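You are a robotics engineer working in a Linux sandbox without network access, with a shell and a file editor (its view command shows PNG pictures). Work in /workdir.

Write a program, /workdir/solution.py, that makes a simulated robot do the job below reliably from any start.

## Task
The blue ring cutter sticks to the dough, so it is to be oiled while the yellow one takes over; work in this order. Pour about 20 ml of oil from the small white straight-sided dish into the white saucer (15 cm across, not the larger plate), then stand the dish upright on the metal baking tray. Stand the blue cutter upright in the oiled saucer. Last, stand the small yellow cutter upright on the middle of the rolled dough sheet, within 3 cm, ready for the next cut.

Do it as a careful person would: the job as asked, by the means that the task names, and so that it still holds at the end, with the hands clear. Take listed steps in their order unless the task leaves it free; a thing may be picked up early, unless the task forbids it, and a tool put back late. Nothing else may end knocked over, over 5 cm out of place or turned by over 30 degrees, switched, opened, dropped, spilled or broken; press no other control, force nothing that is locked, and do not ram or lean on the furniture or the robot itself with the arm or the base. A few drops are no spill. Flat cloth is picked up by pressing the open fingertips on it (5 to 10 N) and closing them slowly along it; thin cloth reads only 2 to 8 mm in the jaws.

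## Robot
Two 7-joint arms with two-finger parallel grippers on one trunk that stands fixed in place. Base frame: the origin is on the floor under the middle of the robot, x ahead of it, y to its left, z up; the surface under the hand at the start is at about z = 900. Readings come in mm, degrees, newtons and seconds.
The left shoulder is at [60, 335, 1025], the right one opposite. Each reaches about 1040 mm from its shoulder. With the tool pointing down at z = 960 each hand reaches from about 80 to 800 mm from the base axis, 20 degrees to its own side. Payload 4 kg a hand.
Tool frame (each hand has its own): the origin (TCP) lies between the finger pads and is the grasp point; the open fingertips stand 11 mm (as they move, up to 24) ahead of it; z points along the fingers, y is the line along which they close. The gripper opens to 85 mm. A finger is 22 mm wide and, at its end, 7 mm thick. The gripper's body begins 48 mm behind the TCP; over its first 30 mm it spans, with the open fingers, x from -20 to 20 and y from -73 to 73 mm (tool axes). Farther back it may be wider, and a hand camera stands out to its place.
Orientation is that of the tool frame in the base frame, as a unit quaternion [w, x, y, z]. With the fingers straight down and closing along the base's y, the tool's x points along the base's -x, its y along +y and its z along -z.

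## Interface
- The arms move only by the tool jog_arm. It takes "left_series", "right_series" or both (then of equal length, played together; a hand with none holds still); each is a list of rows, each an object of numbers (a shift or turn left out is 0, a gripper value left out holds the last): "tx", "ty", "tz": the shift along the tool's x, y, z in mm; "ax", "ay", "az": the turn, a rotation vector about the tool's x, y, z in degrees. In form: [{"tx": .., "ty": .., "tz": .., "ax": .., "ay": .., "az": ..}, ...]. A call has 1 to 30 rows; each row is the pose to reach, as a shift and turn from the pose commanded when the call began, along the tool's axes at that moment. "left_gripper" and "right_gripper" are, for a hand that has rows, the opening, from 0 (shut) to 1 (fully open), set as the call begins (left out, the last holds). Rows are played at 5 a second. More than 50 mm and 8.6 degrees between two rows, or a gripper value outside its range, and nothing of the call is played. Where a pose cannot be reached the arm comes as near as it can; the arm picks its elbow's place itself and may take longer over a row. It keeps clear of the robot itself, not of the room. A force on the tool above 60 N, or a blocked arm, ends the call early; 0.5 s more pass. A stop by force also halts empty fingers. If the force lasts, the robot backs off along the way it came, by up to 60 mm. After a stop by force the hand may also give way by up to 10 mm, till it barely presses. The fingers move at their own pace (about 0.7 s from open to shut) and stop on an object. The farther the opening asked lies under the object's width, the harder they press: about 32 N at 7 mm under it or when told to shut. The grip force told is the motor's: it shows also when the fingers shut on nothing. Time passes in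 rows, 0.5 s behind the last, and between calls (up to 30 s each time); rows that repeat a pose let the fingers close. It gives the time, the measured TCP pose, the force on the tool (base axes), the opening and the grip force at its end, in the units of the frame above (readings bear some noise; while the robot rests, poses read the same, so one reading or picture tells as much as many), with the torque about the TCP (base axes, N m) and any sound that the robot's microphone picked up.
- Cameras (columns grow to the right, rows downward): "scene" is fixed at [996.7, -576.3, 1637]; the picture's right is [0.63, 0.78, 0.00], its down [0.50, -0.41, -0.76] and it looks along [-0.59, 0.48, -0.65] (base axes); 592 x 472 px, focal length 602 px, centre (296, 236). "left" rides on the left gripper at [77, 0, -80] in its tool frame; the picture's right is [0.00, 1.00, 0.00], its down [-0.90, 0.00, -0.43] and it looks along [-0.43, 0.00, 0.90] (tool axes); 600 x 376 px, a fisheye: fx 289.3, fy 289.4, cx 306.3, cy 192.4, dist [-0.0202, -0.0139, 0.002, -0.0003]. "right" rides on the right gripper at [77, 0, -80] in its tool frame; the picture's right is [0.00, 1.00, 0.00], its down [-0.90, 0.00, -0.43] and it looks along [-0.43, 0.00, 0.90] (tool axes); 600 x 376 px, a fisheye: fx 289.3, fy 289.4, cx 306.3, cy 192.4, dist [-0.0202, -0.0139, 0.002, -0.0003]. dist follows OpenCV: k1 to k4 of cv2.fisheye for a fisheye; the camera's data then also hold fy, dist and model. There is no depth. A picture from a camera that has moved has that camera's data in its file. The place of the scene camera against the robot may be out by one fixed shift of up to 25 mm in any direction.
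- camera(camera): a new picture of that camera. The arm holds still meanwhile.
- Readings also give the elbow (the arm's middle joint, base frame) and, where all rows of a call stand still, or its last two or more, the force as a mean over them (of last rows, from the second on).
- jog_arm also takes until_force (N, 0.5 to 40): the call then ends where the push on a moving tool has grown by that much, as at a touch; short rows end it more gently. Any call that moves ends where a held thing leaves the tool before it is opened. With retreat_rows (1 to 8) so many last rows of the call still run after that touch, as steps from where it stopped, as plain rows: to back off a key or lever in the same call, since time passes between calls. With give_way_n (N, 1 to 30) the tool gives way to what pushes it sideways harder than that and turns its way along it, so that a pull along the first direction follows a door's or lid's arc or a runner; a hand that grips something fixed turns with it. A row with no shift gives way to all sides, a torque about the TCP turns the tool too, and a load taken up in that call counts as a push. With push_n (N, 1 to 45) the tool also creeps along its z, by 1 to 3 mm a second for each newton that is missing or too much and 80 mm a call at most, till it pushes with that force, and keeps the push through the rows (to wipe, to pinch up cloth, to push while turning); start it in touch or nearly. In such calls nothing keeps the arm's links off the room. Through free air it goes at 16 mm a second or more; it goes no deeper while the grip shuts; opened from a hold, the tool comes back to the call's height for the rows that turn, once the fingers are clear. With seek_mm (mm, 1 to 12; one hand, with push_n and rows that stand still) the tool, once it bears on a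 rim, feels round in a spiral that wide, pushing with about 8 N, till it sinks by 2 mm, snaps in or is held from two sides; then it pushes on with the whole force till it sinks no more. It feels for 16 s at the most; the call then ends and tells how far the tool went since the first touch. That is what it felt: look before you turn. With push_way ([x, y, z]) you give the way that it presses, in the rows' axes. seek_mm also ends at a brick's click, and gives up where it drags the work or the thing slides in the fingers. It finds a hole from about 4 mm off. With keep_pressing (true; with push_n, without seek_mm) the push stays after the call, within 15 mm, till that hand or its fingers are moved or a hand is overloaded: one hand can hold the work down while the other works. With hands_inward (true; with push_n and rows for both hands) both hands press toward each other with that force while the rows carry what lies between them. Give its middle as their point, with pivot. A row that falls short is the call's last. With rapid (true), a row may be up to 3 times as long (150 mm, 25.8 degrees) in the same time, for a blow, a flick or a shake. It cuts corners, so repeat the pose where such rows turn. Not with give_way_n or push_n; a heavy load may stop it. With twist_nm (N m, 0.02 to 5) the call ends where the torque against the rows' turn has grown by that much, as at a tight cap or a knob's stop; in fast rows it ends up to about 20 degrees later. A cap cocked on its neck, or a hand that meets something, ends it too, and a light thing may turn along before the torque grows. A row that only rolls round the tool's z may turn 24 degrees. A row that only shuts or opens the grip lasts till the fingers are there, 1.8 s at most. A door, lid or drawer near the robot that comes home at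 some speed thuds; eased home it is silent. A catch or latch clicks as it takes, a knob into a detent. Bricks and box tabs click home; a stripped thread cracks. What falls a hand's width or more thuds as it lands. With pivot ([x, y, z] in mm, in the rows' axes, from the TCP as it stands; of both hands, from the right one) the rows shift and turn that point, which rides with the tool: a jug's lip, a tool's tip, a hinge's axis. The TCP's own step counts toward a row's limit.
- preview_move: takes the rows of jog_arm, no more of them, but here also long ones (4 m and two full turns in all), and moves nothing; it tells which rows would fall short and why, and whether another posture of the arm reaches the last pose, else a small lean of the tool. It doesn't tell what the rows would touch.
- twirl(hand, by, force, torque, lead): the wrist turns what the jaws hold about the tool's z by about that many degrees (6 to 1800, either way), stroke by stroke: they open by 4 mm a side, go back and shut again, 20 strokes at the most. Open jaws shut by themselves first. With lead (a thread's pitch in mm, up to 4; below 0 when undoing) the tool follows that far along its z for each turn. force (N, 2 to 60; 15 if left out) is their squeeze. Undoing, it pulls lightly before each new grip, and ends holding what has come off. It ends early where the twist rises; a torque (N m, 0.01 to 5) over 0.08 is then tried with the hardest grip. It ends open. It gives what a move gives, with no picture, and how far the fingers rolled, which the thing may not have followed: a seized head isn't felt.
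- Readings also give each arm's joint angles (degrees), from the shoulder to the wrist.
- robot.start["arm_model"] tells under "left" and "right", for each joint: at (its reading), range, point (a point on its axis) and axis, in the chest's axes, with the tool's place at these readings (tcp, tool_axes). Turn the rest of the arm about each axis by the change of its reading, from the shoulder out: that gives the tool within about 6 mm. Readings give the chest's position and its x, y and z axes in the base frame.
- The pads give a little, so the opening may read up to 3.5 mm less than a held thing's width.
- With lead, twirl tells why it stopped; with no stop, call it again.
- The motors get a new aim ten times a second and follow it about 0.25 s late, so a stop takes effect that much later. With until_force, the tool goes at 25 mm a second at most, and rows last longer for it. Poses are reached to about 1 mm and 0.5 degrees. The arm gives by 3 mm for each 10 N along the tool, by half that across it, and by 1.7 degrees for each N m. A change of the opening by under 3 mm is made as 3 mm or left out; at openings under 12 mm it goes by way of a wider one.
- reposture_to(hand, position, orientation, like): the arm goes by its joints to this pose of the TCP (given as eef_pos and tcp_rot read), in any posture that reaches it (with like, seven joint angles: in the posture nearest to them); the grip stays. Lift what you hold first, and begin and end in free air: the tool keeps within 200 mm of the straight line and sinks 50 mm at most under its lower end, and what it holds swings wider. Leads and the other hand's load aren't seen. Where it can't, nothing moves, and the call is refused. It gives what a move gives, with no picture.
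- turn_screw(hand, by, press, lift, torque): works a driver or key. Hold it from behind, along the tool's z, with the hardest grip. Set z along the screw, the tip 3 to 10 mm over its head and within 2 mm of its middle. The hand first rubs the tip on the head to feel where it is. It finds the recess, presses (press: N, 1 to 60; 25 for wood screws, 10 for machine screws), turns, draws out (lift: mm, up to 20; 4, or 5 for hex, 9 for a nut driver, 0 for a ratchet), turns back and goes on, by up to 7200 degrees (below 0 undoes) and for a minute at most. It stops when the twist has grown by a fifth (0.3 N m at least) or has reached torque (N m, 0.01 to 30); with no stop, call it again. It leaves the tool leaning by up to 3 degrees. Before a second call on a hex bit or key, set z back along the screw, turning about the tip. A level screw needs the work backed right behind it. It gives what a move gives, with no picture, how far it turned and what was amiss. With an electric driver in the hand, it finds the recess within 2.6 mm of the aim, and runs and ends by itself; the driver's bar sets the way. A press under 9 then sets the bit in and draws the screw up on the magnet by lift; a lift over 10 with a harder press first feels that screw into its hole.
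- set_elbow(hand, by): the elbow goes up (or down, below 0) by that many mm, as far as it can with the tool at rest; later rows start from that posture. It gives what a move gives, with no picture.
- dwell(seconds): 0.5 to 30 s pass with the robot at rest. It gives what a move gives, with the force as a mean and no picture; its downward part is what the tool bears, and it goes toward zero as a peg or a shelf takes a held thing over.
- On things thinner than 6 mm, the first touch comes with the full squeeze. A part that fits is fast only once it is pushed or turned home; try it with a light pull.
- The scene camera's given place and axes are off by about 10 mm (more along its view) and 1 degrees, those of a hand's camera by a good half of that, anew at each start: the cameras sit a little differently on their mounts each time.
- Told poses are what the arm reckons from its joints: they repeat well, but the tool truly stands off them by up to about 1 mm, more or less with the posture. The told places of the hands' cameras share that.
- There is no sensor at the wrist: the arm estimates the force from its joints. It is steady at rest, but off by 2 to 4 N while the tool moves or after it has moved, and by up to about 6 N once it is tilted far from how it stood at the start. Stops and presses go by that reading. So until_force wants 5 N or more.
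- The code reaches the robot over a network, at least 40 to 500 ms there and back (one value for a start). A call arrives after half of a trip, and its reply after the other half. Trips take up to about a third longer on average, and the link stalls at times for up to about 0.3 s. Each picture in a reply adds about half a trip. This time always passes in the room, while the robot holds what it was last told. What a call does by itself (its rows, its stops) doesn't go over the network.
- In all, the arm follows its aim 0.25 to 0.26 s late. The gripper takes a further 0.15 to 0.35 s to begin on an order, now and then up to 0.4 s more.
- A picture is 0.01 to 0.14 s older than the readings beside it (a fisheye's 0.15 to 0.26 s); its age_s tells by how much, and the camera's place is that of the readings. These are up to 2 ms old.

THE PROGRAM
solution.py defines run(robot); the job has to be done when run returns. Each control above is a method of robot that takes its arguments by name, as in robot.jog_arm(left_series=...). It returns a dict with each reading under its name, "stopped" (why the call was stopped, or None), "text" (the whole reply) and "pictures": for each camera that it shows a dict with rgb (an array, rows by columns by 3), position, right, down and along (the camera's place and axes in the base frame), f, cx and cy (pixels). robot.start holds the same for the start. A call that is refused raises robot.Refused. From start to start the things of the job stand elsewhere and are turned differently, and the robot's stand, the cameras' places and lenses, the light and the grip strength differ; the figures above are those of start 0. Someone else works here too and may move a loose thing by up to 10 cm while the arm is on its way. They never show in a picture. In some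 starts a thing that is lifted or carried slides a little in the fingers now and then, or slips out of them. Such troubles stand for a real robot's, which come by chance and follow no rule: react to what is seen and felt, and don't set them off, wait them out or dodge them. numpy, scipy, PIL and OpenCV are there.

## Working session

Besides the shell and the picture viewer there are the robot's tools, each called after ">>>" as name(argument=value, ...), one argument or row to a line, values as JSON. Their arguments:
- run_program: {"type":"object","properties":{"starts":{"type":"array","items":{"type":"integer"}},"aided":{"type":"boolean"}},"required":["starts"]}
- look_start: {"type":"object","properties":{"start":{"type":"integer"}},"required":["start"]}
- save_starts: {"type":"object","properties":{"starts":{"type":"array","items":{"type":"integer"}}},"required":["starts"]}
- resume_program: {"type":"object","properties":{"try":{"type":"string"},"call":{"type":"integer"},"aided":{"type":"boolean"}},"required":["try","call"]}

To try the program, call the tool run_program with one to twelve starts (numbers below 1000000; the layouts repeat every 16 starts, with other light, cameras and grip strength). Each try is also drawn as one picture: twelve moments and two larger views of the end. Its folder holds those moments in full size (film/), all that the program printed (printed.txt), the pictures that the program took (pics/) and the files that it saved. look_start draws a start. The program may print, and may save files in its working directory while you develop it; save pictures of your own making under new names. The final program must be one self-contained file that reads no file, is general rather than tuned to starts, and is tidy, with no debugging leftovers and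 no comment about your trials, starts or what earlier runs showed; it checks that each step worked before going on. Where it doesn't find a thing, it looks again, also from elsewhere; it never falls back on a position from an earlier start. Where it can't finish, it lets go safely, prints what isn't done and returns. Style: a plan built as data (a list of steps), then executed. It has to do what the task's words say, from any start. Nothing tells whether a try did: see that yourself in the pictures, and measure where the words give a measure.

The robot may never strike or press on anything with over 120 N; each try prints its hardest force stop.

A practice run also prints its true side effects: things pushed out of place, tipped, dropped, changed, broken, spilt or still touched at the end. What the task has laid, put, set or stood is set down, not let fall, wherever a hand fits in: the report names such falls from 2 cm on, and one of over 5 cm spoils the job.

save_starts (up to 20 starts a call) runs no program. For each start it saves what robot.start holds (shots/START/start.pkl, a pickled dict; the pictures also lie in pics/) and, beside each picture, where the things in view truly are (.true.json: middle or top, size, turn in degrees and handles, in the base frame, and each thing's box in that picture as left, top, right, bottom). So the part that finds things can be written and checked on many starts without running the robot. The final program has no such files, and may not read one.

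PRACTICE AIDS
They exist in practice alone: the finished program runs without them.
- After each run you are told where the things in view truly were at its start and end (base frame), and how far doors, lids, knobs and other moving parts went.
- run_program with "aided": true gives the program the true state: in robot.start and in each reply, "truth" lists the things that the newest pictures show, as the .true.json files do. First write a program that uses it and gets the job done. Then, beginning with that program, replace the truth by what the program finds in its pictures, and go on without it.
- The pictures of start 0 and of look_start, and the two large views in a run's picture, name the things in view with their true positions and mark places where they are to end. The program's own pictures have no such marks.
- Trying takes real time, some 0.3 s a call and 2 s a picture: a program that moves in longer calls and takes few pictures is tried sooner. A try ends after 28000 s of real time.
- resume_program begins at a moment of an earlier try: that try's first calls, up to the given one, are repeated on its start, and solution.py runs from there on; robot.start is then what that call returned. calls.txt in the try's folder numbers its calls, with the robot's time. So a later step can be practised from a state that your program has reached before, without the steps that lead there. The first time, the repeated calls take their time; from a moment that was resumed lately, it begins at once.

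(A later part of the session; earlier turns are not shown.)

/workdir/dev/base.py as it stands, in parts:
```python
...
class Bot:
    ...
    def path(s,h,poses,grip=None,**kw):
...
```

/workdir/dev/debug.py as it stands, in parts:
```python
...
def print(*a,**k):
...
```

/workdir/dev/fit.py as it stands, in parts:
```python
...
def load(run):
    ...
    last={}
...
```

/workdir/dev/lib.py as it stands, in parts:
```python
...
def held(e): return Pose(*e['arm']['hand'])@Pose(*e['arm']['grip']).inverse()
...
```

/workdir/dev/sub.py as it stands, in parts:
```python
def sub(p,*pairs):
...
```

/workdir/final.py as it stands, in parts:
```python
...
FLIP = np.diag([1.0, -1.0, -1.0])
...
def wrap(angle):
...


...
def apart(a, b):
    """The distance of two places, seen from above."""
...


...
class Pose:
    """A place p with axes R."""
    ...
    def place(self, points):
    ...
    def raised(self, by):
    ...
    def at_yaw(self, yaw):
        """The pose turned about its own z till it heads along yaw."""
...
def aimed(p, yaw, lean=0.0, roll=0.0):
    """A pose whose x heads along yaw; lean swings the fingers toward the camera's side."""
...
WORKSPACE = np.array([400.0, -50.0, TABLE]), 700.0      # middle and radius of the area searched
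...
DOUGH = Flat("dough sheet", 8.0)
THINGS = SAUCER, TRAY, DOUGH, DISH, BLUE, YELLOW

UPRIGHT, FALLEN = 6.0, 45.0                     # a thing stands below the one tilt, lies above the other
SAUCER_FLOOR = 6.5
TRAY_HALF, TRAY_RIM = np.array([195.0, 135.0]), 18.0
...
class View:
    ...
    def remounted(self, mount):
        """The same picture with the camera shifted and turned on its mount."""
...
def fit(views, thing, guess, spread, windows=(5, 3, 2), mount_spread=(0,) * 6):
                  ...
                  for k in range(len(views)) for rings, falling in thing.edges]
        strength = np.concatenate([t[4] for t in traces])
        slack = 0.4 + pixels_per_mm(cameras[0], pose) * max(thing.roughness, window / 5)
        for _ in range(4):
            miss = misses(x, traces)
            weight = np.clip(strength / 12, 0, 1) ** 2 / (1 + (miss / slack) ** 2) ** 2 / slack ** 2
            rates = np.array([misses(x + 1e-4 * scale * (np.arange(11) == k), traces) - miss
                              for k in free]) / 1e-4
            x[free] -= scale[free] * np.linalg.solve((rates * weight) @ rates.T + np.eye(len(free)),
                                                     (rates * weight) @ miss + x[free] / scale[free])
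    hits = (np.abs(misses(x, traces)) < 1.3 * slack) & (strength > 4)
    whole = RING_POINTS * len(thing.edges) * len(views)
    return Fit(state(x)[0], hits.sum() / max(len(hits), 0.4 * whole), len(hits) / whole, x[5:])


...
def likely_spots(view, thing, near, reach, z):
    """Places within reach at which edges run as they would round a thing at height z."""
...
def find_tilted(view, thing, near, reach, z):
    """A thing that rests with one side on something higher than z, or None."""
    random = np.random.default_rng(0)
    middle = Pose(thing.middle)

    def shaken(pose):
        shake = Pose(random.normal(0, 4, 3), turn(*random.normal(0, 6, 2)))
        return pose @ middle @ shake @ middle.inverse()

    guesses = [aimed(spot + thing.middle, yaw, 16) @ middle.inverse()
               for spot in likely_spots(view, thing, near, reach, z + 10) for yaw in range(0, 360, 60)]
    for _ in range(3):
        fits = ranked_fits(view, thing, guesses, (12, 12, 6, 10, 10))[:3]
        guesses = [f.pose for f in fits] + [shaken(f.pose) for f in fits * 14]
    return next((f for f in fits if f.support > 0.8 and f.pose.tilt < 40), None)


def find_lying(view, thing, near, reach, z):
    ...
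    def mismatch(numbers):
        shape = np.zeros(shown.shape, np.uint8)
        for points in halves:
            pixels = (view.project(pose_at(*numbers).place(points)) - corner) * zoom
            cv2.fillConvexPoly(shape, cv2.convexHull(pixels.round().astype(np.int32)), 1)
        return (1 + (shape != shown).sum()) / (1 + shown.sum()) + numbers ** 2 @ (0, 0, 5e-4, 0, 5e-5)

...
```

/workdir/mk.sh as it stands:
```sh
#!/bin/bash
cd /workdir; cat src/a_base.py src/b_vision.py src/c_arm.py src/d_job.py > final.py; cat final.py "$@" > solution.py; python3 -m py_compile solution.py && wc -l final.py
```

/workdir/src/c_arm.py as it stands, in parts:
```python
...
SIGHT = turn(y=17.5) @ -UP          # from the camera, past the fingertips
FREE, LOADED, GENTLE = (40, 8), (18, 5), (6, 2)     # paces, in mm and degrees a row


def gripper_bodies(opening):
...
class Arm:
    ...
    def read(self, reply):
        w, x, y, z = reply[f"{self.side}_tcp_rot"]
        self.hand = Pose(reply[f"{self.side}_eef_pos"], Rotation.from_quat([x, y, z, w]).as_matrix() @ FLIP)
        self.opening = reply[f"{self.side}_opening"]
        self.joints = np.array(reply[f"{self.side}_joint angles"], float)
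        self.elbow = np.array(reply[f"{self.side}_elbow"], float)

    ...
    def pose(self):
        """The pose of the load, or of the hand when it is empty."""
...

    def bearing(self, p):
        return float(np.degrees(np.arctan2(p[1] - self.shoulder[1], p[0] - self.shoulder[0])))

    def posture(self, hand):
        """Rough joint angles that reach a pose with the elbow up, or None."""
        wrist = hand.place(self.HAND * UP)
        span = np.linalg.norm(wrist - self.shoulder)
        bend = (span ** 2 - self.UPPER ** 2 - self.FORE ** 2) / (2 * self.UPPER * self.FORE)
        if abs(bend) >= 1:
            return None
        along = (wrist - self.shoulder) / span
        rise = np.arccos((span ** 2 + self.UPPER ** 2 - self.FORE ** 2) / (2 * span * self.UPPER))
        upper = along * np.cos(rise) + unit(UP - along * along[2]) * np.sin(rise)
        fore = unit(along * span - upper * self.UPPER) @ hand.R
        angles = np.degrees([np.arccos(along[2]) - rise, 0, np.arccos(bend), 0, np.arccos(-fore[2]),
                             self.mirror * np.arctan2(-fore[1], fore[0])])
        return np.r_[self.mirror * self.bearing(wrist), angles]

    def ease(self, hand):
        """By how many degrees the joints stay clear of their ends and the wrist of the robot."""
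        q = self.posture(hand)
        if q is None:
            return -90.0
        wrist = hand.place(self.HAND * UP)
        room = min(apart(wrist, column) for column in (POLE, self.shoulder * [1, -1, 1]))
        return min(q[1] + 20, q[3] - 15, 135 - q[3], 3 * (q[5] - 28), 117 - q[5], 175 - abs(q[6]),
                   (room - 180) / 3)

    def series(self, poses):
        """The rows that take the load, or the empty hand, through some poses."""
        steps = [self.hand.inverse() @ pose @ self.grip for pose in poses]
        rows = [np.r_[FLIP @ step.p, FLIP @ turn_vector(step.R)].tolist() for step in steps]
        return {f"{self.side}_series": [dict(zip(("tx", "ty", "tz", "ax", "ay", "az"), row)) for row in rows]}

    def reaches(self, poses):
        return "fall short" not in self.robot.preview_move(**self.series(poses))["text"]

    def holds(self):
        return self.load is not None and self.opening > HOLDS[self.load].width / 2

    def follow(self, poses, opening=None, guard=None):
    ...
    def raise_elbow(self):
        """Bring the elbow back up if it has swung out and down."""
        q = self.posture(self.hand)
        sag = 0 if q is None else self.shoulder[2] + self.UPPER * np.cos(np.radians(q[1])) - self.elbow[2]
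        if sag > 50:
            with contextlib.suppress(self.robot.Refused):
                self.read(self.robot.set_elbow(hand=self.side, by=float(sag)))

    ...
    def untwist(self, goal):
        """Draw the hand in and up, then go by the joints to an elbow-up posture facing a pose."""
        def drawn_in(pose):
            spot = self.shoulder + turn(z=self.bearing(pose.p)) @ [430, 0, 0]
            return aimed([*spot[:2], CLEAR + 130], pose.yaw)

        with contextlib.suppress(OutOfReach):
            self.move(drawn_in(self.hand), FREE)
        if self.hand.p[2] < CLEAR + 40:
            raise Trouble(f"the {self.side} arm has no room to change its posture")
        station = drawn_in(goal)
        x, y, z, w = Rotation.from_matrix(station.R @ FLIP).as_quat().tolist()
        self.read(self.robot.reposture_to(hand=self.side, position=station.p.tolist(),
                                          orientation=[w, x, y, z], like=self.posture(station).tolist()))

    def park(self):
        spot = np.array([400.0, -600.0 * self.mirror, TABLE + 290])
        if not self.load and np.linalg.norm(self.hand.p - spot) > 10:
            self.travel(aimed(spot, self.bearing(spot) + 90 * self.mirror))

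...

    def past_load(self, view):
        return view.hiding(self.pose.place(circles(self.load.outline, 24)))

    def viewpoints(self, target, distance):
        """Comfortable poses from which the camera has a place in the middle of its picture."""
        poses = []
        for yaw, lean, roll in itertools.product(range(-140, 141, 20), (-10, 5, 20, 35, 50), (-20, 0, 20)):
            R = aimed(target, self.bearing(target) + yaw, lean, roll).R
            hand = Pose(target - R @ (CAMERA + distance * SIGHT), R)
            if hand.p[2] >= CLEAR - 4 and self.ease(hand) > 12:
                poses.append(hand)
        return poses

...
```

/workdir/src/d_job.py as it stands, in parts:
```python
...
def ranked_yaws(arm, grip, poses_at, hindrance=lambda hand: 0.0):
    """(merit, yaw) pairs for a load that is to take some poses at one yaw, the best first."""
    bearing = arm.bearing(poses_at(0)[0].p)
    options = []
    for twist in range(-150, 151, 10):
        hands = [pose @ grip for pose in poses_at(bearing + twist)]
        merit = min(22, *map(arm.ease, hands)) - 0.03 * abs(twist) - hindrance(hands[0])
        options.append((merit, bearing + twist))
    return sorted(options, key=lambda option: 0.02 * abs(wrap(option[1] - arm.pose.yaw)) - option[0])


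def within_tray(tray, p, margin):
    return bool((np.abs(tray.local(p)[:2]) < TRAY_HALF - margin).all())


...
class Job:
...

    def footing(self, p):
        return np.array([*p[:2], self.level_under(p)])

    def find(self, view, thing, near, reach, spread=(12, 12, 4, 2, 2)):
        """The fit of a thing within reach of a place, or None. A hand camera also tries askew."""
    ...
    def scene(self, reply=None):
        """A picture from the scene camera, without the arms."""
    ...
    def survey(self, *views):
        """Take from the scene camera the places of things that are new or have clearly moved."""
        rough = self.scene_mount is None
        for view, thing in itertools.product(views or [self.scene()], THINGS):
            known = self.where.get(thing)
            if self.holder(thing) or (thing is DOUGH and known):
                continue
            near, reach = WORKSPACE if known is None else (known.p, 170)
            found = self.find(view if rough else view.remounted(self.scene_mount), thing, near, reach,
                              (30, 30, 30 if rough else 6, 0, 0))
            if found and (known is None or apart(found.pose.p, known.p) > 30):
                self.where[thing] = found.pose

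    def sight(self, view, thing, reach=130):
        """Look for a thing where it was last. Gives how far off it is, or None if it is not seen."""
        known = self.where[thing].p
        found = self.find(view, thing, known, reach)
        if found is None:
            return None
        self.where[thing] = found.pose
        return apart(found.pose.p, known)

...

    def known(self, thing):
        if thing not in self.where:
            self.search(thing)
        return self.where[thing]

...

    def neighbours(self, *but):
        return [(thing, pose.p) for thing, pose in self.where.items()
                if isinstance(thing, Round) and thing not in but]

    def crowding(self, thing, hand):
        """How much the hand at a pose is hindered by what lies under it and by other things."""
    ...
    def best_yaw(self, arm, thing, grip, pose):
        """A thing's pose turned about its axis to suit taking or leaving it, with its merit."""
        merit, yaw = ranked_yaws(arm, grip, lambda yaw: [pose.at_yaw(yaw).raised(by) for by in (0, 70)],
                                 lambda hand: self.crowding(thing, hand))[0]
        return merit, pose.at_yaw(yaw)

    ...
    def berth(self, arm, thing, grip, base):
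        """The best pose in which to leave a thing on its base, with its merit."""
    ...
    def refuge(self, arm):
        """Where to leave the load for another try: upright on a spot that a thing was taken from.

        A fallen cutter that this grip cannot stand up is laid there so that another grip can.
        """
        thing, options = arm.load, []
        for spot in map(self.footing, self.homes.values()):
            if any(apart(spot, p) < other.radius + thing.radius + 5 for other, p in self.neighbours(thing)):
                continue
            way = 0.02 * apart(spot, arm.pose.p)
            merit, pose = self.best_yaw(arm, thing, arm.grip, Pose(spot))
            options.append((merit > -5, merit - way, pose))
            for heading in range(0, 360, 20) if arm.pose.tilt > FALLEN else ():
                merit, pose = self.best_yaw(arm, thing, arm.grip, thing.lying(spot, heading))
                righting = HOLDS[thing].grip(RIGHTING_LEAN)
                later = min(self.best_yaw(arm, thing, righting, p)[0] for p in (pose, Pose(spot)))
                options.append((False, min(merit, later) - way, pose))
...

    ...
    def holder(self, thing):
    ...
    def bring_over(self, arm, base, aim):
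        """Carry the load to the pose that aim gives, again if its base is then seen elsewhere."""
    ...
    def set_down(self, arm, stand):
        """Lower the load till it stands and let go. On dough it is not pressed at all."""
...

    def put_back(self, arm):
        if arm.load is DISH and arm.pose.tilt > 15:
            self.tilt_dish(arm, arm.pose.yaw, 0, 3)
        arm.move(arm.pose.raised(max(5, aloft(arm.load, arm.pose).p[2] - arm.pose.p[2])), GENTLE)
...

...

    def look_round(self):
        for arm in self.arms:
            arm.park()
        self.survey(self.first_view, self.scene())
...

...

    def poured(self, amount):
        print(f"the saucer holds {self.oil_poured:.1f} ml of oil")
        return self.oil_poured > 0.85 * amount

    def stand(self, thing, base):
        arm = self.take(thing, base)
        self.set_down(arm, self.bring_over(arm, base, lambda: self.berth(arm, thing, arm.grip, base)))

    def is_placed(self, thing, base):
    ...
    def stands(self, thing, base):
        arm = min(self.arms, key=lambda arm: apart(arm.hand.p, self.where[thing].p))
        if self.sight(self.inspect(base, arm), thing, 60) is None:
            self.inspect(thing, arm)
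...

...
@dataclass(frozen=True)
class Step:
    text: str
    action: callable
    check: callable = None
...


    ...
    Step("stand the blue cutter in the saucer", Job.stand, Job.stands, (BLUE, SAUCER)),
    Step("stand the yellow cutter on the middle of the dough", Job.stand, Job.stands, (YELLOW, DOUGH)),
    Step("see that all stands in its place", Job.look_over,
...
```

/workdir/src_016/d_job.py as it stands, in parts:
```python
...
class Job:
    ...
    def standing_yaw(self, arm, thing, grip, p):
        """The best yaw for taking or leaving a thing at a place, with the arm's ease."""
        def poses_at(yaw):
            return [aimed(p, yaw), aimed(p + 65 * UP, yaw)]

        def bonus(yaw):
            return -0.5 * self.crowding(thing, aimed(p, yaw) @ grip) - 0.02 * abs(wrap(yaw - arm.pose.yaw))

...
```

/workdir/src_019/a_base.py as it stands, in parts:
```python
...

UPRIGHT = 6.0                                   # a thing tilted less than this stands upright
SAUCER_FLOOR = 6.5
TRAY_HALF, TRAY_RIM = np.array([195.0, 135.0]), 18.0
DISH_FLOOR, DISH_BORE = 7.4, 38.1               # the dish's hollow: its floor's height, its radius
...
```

```bash
cd /workdir && cat > /tmp/e6.py <<'EOF'
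import sys; sys.path.insert(0,'dev')
from sub import sub
sub('src/a_base.py',
 ('''UPRIGHT, FALLEN = 6.0, 45.0                     # a thing stands below the one tilt, lies above the other
''','''UPRIGHT = 6.0                                   # a thing tilted less than this stands upright
FALLEN = 45.0                                   # one tilted more than this lies on its side
'''))
sub('src/b_vision.py',
 (('            x[free] -= scale[free] * np.linalg.solve(','    hits = '),
'''            normal = (rates * weight) @ rates.T + np.eye(len(free))
            pull = (rates * weight) @ miss + x[free] / scale[free]
            x[free] -= scale[free] * np.linalg.solve(normal, pull)
'''),
 ('''               for spot in likely_spots(view, thing, near, reach, z + 10) for yaw in range(0, 360, 60)]''',
  '''               for spot in likely_spots(view, thing, near, reach, z + 10)
               for yaw in range(0, 360, 60)]'''),
 ('''        return (1 + (shape != shown).sum()) / (1 + shown.sum()) + numbers ** 2 @ (0, 0, 5e-4, 0, 5e-5)''',
  '''        oddness = numbers ** 2 @ (0, 0, 5e-4, 0, 5e-5)
        return (1 + (shape != shown).sum()) / (1 + shown.sum()) + oddness'''))
sub('src/c_arm.py',
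 ('''        self.hand = Pose(reply[f"{self.side}_eef_pos"], Rotation.from_quat([x, y, z, w]).as_matrix() @ FLIP)
''','''        tool_axes = Rotation.from_quat([x, y, z, w]).as_matrix()
        self.hand = Pose(reply[f"{self.side}_eef_pos"], tool_axes @ FLIP)
'''),
 ('''        return {f"{self.side}_series": [dict(zip(("tx", "ty", "tz", "ax", "ay", "az"), row)) for row in rows]}''',
  '''        return {f"{self.side}_series": [dict(zip(ROW_KEYS, row)) for row in rows]}'''),
 ('''# paces, in mm and degrees a row
''','''# paces, in mm and degrees a row
ROW_KEYS = "tx", "ty", "tz", "ax", "ay", "az"
'''),
 ('''        sag = 0 if q is None else self.shoulder[2] + self.UPPER * np.cos(np.radians(q[1])) - self.elbow[2]
''','''        if q is None:
            return
        sag = self.shoulder[2] + self.UPPER * np.cos(np.radians(q[1])) - self.elbow[2]
'''),
 ('''        self.read(self.robot.reposture_to(hand=self.side, position=station.p.tolist(),
                                          orientation=[w, x, y, z], like=self.posture(station).tolist()))''',
  '''        self.read(self.robot.reposture_to(hand=self.side, position=station.p.tolist(),
                                          orientation=[w, x, y, z],
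                                          like=self.posture(station).tolist()))'''),
 ('''        for yaw, lean, roll in itertools.product(range(-140, 141, 20), (-10, 5, 20, 35, 50), (-20, 0, 20)):
            R = aimed(target, self.bearing(target) + yaw, lean, roll).R''',
  '''        twists, leans, rolls = range(-140, 141, 20), range(-10, 51, 15), (-20, 0, 20)
        for twist, lean, roll in itertools.product(twists, leans, rolls):
            R = aimed(target, self.bearing(target) + twist, lean, roll).R'''),
 ('''        """Rough joint angles that reach a pose with the elbow up, or None."""''',
  '''        """Rough joint angles, shoulder to wrist, that reach a pose with the elbow up. Or None."""'''),
 ('''    def bearing(self, p):
''','''    def bearing(self, p):
        """The heading of a place from the shoulder."""
'''),
 ('''    def reaches(self, poses):
''','''    def reaches(self, poses):
        """Whether the robot says that it can take the load through some poses."""
'''),
 ('''    def holds(self):
''','''    def holds(self):
        """Whether the load still keeps the fingers apart."""
'''),
 ('''    def park(self):
''','''    def park(self):
        """Move the hand, if it is empty, up and out to its own side."""
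'''),
 ('''    def past_load(self, view):
''','''    def past_load(self, view):
        """The same picture without the load."""
'''),
)
sub('src/d_job.py',
 ('''    return sorted(options, key=lambda option: 0.02 * abs(wrap(option[1] - arm.pose.yaw)) - option[0])''',
  '''    now = arm.pose.yaw
    return sorted(options, key=lambda option: 0.02 * abs(wrap(option[1] - now)) - option[0])'''),
 (('''        rough = self.scene_mount is None
        for view, thing''','            if found and (known is None'),
'''        views, spread = views or [self.scene()], (30, 30, 30, 0, 0)
        if self.scene_mount is not None:
            views, spread = [view.remounted(self.scene_mount) for view in views], (30, 30, 6, 0, 0)
        for view, thing in itertools.product(views, THINGS):
            known = self.where.get(thing)
            if self.holder(thing) or (thing is DOUGH and known):
                continue
            near, reach = WORKSPACE if known is None else (known.p, 170)
            found = self.find(view, thing, near, reach, spread)
'''),
 ('"""Look for a thing where it was last. Gives how far off it is, or None if it is not seen."""',
  '"""Look for a thing where it was last. Gives how far off it is, or None if not seen."""'),
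 ('''        merit, yaw = ranked_yaws(arm, grip, lambda yaw: [pose.at_yaw(yaw).raised(by) for by in (0, 70)],
                                 lambda hand: self.crowding(thing, hand))[0]
''','''        def poses_at(yaw):
            return [pose.at_yaw(yaw).raised(by) for by in (0, 70)]

        merit, yaw = ranked_yaws(arm, grip, poses_at, lambda hand: self.crowding(thing, hand))[0]
'''),
 ('''            if any(apart(spot, p) < other.radius + thing.radius + 5 for other, p in self.neighbours(thing)):
''','''            if any(apart(spot, p) < other.radius + thing.radius + 5
                   for other, p in self.neighbours(thing)):
'''),
 ('''        self.set_down(arm, self.bring_over(arm, base, lambda: self.berth(arm, thing, arm.grip, base)))
''','''        goal = self.bring_over(arm, base, lambda: self.berth(arm, thing, arm.grip, base))
        self.set_down(arm, goal)
'''),
 ('"stand the yellow cutter on the middle of the dough"','"stand the yellow cutter on the dough\'s middle"'),
 ('''        arm = min(self.arms, key=lambda arm: apart(arm.hand.p, self.where[thing].p))
''','''        """Look from above whether a thing stands upright in its place."""
        spot = self.known(thing).p
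        arm = min(self.arms, key=lambda arm: (arm.mount is None, apart(arm.hand.p, spot)))
'''),
 ('''    def footing(self, p):
''','''    def footing(self, p):
        """The point under a place on which a thing would stand."""
'''),
 ('''    def known(self, thing):
''','''    def known(self, thing):
        """A thing's last known pose; it is searched for if there is none."""
'''),
 ('''    def neighbours(self, *but):
        return [(thing, pose.p) for thing, pose in self.where.items()
                if isinstance(thing, Round) and thing not in but]
''','''    def neighbours(self, thing):
        """The other round things with their places."""
        return [(other, pose.p) for other, pose in self.where.items()
                if isinstance(other, Round) and other is not thing]
'''),
 ('''    def put_back(self, arm):
''','''    def put_back(self, arm):
        """Set the load down safely, so that it can be taken anew."""
'''),
 ('''    def look_round(self):
''','''    def look_round(self):
        """Find the things, and measure the cameras against the saucer."""
'''),
 ('''    def poured(self, amount):
''','''    def poured(self, amount):
        """Whether enough oil was gauged in the saucer."""
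'''),
 ('''    def stand(self, thing, base):
''','''    def stand(self, thing, base):
        """Take a thing and stand it on its base."""
'''),
 ('''class Step:
''','''class Step:
    """An action of the job and the check that must pass after it; both get the arguments."""
'''),
 ('''def within_tray(tray, p, margin):
''','''def within_tray(tray, p, margin):
    """Whether a place lies that far inside the tray's rim."""
'''),
)
EOF
python3 /tmp/e6.py; ./mk.sh;  awk 'length>100 {print FNR": "$0}' final.py; sed -n '/^class Job/,$p' final.py | sed -n 1,330p
```

```text
1499 final.py
class Job:
    """What is known of the room, and the actions and checks that the plan is made of."""

    def __init__(self, robot):
        self.robot = robot
        self.arms = [Arm(robot, "left"), Arm(robot, "right")]
        self.where = {}                 # the last known pose of each thing
        self.scene_mount = None         # the scene camera's error, once measured
        self.homes = {}                 # where each thing stood before it was taken
        self.first_view = self.scene(robot.start)
        self.oil_at_first = None
        self.oil_poured = 0.0

    # finding things

    def level_under(self, p):
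        """The height at which a thing at this place would stand."""
        if SAUCER in self.where and apart(p, self.where[SAUCER].p) < 45:
            return TABLE + SAUCER_FLOOR
        if TRAY in self.where and within_tray(self.where[TRAY], p, 30):
            return TABLE + TRAY.top
        if DOUGH in self.where and apart(p, self.where[DOUGH].p) < 120:
            return TABLE + DOUGH.top
        return TABLE

    def footing(self, p):
        """The point under a place on which a thing would stand."""
        return np.array([*p[:2], self.level_under(p)])

    def find(self, view, thing, near, reach, spread=(12, 12, 4, 2, 2)):
        """The fit of a thing within reach of a place, or None. A hand camera also tries askew."""
        if isinstance(thing, Flat):
            return (find_tray if thing is TRAY else find_dough)(view, near, reach)
        level = TABLE if thing is SAUCER else self.level_under(near)
        found = None
        if thing is DISH and level == TABLE + TRAY.top:
            found = find_upright(view, DISH_ON_METAL, near, reach, level, spread)
        found = found or find_upright(view, thing, near, reach, level, spread)
        support = found.support if found else 0
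        if view.fisheye is not None and thing in HOLDS and support < 0.88:
            askew = (thing is not DISH and find_lying(view, thing, near, reach, level)
                     or find_tilted(view, thing, near, reach, level))
            if askew and askew.support > support + 0.05:
                return askew
        return found

    def scene(self, reply=None):
        """A picture from the scene camera, without the arms."""
        view = View((reply or self.robot.camera(camera="scene"))["pictures"]["scene"])
        return view.hiding(*(body for arm in self.arms for body in arm.bodies()))

    def survey(self, *views):
        """Take from the scene camera the places of things that are new or have clearly moved."""
        views, spread = views or [self.scene()], (30, 30, 30, 0, 0)
        if self.scene_mount is not None:
            views, spread = [view.remounted(self.scene_mount) for view in views], (30, 30, 6, 0, 0)
        for view, thing in itertools.product(views, THINGS):
            known = self.where.get(thing)
            if self.holder(thing) or (thing is DOUGH and known):
                continue
            near, reach = WORKSPACE if known is None else (known.p, 170)
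            found = self.find(view, thing, near, reach, spread)
            if found and (known is None or apart(found.pose.p, known.p) > 30):
                self.where[thing] = found.pose

    def sight(self, view, thing, reach=130):
        """Look for a thing where it was last. Gives how far off it is, or None if not seen."""
        known = self.where[thing].p
        found = self.find(view, thing, known, reach)
        if found is None:
            return None
        self.where[thing] = found.pose
        return apart(found.pose.p, known)

    def viewer(self, p):
        """The arm that is best sent to look at a place."""
        return min(self.arms, key=lambda arm: (max(apart(arm.shoulder, p), 720), arm.mount is None,
                                               apart(arm.hand.p, p)))

    def engage(self, arm):
        """Get the other arm out of the way."""
        for other in self.arms:
            if other is not arm:
                other.park()

    def search(self, thing):
        """Find a thing that is not where it was: by the scene camera, then from above."""
        last = self.where.pop(thing, None)
        for arm in self.arms:
            arm.park()
        self.survey()
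        spots = [known.p for known in (self.where.get(thing), last) if known]
        spots += [np.array([x, y, TABLE]) for x, y in LOOKOUTS]
        for spot in spots:
            arm = self.viewer(spot)
            self.engage(arm)
            found = self.find(arm.face(spot, 300), thing, spot, 300, (15, 15, 7, 2, 2))
            if found:
                self.where[thing] = found.pose
                return
        self.where.pop(thing, None)
        raise Trouble(f"the {thing.name} is nowhere to be seen")

    def known(self, thing):
        """A thing's last known pose; it is searched for if there is none."""
        if thing not in self.where:
            self.search(thing)
        return self.where[thing]

    def inspect(self, thing, arm=None):
        """Measure a thing's pose with a hand camera from right above it. Gives the picture."""
        for _ in range(3):
            arm = arm or self.viewer(self.known(thing).p)
            self.ready(arm)
            view = arm.face(self.known(thing).p + 15 * UP, 200 if isinstance(thing, Round) else 300)
            moved = self.sight(view, thing)
            if moved is None:
                self.search(thing)
                arm = None
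            elif moved < 40:
                return view
        raise Trouble(f"the {thing.name} cannot be seen clearly")

    def ready(self, arm):
        """Make an arm the working one, measuring its camera's mount the first time."""
        self.engage(arm)
        for _ in range(3):
            if arm.mount is not None:
                return
            self.calibrate(arm)
        if arm.mount is None:
            raise Trouble(f"the {arm.side} camera's pictures of the saucer do not agree")

    def calibrate(self, arm):
        """Fit the hand camera's mount to the saucer's rim as seen from several sides."""
        spot = self.known(SAUCER).p
        self.engage(arm)
        found = self.find(arm.face(spot, 260), SAUCER, spot, 160, (20, 20, 8, 0, 0))
        if found is None or abs(found.pose.p[2] - TABLE) > 40:
            return self.search(SAUCER)
        guess = found.pose.at_height(TABLE)
        target = guess.p + SAUCER.height * UP
        options = [arm.hand, *arm.viewpoints(target, 185), *arm.viewpoints(target, 215)]
        chosen = [arm.hand]
        for _ in range(3):
            chosen.append(max(options, key=lambda a: min(a.gap_to(b)[1] for b in chosen)
                              - 0.4 * a.tilt + min(arm.ease(a), 25)))
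        chosen.sort(key=lambda a: wrap(a.yaw - arm.bearing(a.p)), reverse=bool(arm.twist > 0))
        views = []
        for hand in chosen:
            arm.travel(hand)
            views.append(arm.look())
        joint = fit(views, SAUCER, guess, spread=(15, 15, 0, 0, 0), windows=(28, 14, 7, 4, 2, 2),
                    mount_spread=(5, 5, 7, 0.6, 0.6, 0.6))
        self.where[SAUCER] = joint.pose
        if joint.support > 0.75:
            arm.mount = joint.mount

    def align_scene_camera(self):
        """Shift the scene camera so that it sees the saucer where a hand camera did."""
        for arm in self.arms:
            arm.park()
        view = self.scene()
        saucer = self.where[SAUCER].p
        found = self.find(view, SAUCER, saucer, 130, (30, 30, 30, 0, 0))
        if found:
            self.scene_mount = np.r_[(saucer - found.pose.p) @ view.pose.R, 0, 0, 0]
            self.where = {SAUCER: self.where[SAUCER]}
        self.survey(self.first_view, view)

    # choosing arm and grip

    def neighbours(self, thing):
        """The other round things with their places."""
        return [(other, pose.p) for other, pose in self.where.items()
                if isinstance(other, Round) and other is not thing]

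    def crowding(self, thing, hand):
        """How much the hand at a pose is hindered by what lies under it and by other things."""
        hold = HOLDS[thing]
        points = hand.place(hand_points(hold.opening, hold.width))
        total = 3 * max(0, self.level_under(hand.p) + 2 - points[:, 2].min())
        for other, p in self.neighbours(thing):
            if apart(hand.p, p) > other.radius:
                across = other.radius + 18 - np.linalg.norm(points[:, :2] - p[:2], axis=1)
                below = p[2] + other.height + 8 - points[:, 2]
                total += 0.5 * max(0, np.minimum(across, 3 * below).max())
        return total + 40 * max(0, abs(hand.R[2, 1]) - 0.1)

    def best_yaw(self, arm, thing, grip, pose):
        """A thing's pose turned about its axis to suit taking or leaving it, with its merit."""
        def poses_at(yaw):
            return [pose.at_yaw(yaw).raised(by) for by in (0, 70)]

        merit, yaw = ranked_yaws(arm, grip, poses_at, lambda hand: self.crowding(thing, hand))[0]
        return merit, pose.at_yaw(yaw)

    def resting(self, thing):
        """A thing's pose as last seen, set straight on its ground if it is nearly so."""
        seen = self.known(thing)
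        if seen.tilt > UPRIGHT:
            return seen
        footing = self.footing(seen.p)
        return Pose(footing if abs(seen.p[2] - footing[2]) < 5 else seen.p)

    def pouring_way(self, yaw):
        return [pouring(self.known(SAUCER).p, yaw, tilt) for tilt in (0, 30, 55, STEEPEST)]

    def pouring_yaws(self, arm, grip):
        return ranked_yaws(arm, grip, self.pouring_way)

    def berth(self, arm, thing, grip, base):
        """The best pose in which to leave a thing on its base, with its merit."""
        middle = self.known(base)
        spots = [middle.p]
        if base is TRAY:
            spots = [middle.place([x, y, 0]) for x in range(-90, 91, 45) for y in (-35, 0, 35)]
        options = []
        for spot in spots:
            merit, pose = self.best_yaw(arm, thing, grip, Pose(self.footing(spot)))
            options.append((merit - 0.04 * apart(spot, middle.p), pose))
        return max(options, key=lambda option: option[0])

    def choose(self, thing, base, pour):
        """The arm, grip and yaw with which a thing is best taken for all that is to follow."""
        resting = self.resting(thing)
        fallen = resting.tilt > FALLEN
        leans = (RIGHTING_LEAN, *TURNING_LEANS) if fallen else HOLDS[thing].leans
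        options = []
        for arm, lean in itertools.product(self.arms, leans):
            grip = HOLDS[thing].grip(lean)
            needed, pose = self.best_yaw(arm, thing, grip, resting)
            if fallen:
                liking = needed + 20 * (lean == RIGHTING_LEAN)
            else:
                leaving = self.berth(arm, thing, grip, base)[0]
                needed = min(needed, self.pouring_yaws(arm, grip)[0][0] if pour else leaving)
                liking = min(needed, max(leaving, 0)) - (0.5 if thing is DISH else 0.12) * abs(lean)
            liking += 3 * (arm.mount is not None) - 0.02 * max(0, arm.mirror * resting.p[1] - 150)
            options.append(((needed > 0, needed > -5, liking), arm, grip, pose.yaw))
        (_, feasible, _), arm, grip, yaw = max(options, key=lambda option: option[0])
        if not feasible:
            raise Trouble(f"no arm can take the {thing.name} where it has to go")
        return arm, grip, yaw

    def refuge(self, arm):
        """Where to leave the load for another try: upright on a spot that a thing was taken from.

        A fallen cutter that this grip cannot stand up is laid there so that another grip can.
        """
        thing, options = arm.load, []
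        for spot in map(self.footing, self.homes.values()):
            if any(apart(spot, p) < other.radius + thing.radius + 5
                   for other, p in self.neighbours(thing)):
                continue
            way = 0.02 * apart(spot, arm.pose.p)
            merit, pose = self.best_yaw(arm, thing, arm.grip, Pose(spot))
            options.append((merit > -5, merit - way, pose))
            for heading in range(0, 360, 20) if arm.pose.tilt > FALLEN else ():
                merit, pose = self.best_yaw(arm, thing, arm.grip, thing.lying(spot, heading))
                righting = HOLDS[thing].grip(RIGHTING_LEAN)
                later = min(self.best_yaw(arm, thing, righting, p)[0] for p in (pose, Pose(spot)))
                options.append((False, min(merit, later) - way, pose))
        here = aimed(self.footing(arm.pose.p), arm.pose.yaw)
        return max(options, key=lambda option: option[:2])[2] if options else here

    # handling things

    def holder(self, thing):
        return next((arm for arm in self.arms if arm.load is thing), None)

    def approach(self, thing, base, pour):
        """Bring a hand over a thing. Gives the arm, its grip and the thing's pose to suit."""
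        self.survey()
        if base is not SAUCER:
            self.inspect(base, self.choose(thing, base, pour)[0])
        for _ in range(5):
            fallen = thing is not DISH and self.known(thing).tilt > UPRIGHT
            if fallen:
                self.inspect(thing)
            arm, grip, yaw = self.choose(thing, base, pour)
            planned = self.resting(thing).at_yaw(yaw)
            self.ready(arm)
            arm.travel((planned @ grip).at_height(CLEAR + 5), HOLDS[thing].opening)
            if not fallen and self.sight(arm.look(), thing) is None:
                self.search(thing)
                continue
            pose = self.resting(thing).at_yaw(yaw)
            distance, angle = planned.gap_to(pose)
            if distance < 25 and angle < UPRIGHT:
                return arm, grip, pose
        raise Trouble(f"the {thing.name} cannot be seen clearly")

    def take(self, thing, base, pour=False):
        """Pick a thing up, unless it is in hand, and give the arm that holds it."""
        if self.holder(thing):
            return self.holder(thing)
        hold = HOLDS[thing]
        arm, grip, pose = self.approach(thing, base, pour)
        arm.move((pose @ grip).at_height(arm.hand.p[2]), LOADED)
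        for height in (30, 0):
            if arm.move((pose @ grip).raised(height), GENTLE, guard=9):
                raise Trouble(f"the fingers met something on their way to the {thing.name}")
            if pose.tilt < FALLEN:
                moved = self.sight(arm.look(), thing, 20)
                if moved is None or moved > 6:
                    raise Trouble(f"the {thing.name} is not between the fingers")
        arm.set_fingers(0)
        if abs(arm.opening - hold.width) > 5:
            arm.set_fingers(hold.opening)
            raise Trouble(f"the fingers did not close on the {thing.name}")
        arm.load, arm.grip = thing, pose.inverse() @ arm.hand
        self.homes.setdefault(thing, pose.p)
        self.check_grip(arm)
        arm.move(aloft(thing, pose), GENTLE)
        self.check_grip(arm)
        if pose.tilt > FALLEN:
            raise Trouble(f"the {thing.name} has fallen over and is first stood up again")
        return arm

    def check_grip(self, arm):
        """Measure how the load sits in the fingers. Gives the picture."""
        view = arm.look()
        found = fit_held(view, arm.load, arm.hand, arm.grip)
        if found.support > 0.5:
            distance, angle = arm.pose.gap_to(found.pose)
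            if distance > 2.5 or angle > 3 or arm.load is DISH:
                arm.grip = found.pose.inverse() @ arm.hand
        self.where[arm.load] = arm.pose
        return view
```

```bash
cd /workdir && python3 - <<'EOF'
import pickle,glob,numpy as np
for f in sorted(glob.glob('runs/0[12]*/log.pkl')):
    try: L=pickle.load(open(f,'rb'))
    except Exception as e: continue
    last={}; held=set()
    for e in L:
        if not isinstance(e,dict) or 'truth' not in e: break
        a=e.get('arm')
        if a and a.get('load'): held.add({'oil dish':'oil dish','blue cutter':'round dough cutter','yellow cutter':'small dough cutter'}[a['load']])
        for k,x in e['truth'].items():
            c=np.array(x['centre'])
            if k in last and k not in held and np.linalg.norm(c-last[k])>12: print(f[5:-8],k,last[k],c,round(float(np.linalg.norm(c-last[k]))),'t',e['clock'],e['stack'][-4:])
            last[k]=c
EOF
```

```text
014_start10 small dough cutter [ 465. -286.  917.] [ 439. -344.  917.] 64 t 275.5 ['perform', 'attempt', 'stand', 'take']
016_start17 small dough cutter [ 588. -433.  917.] [ 580. -523.  917.] 90 t 222.6 ['perform', 'attempt', 'stand', 'take']
016_start34 small dough cutter [ 308. -438.  917.] [ 359. -444.  917.] 51 t 231.3 ['perform', 'attempt', 'stand', 'take']
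019_start49 small dough cutter [ 588. -433.  917.] [ 535. -468.  917.] 64 t 254.4 ['x_lay', 'forced', 'take', 'approach']
019_start54 saucer [481. -93. 910.] [443. -70. 910.] 44 t 413.3 ['attempt', 'stand', 'bring_over', 'check_grip']
021_start67 small dough cutter [ 585. -491.  917.] [ 537. -537.  917.] 66 t 233.2 ['stand', 'take', 'approach', 'survey']
021_start69 small dough cutter [ 457. -393.  917.] [ 467. -325.  917.] 69 t 220.5 ['perform', 'attempt', 'stand', 'take']
```

```bash
cd /workdir && ./mk.sh && cmp final.py solution.py && grep -n "truth\|open(\|DEBUG\|dbg" solution.py
```

```text
1499 final.py
```

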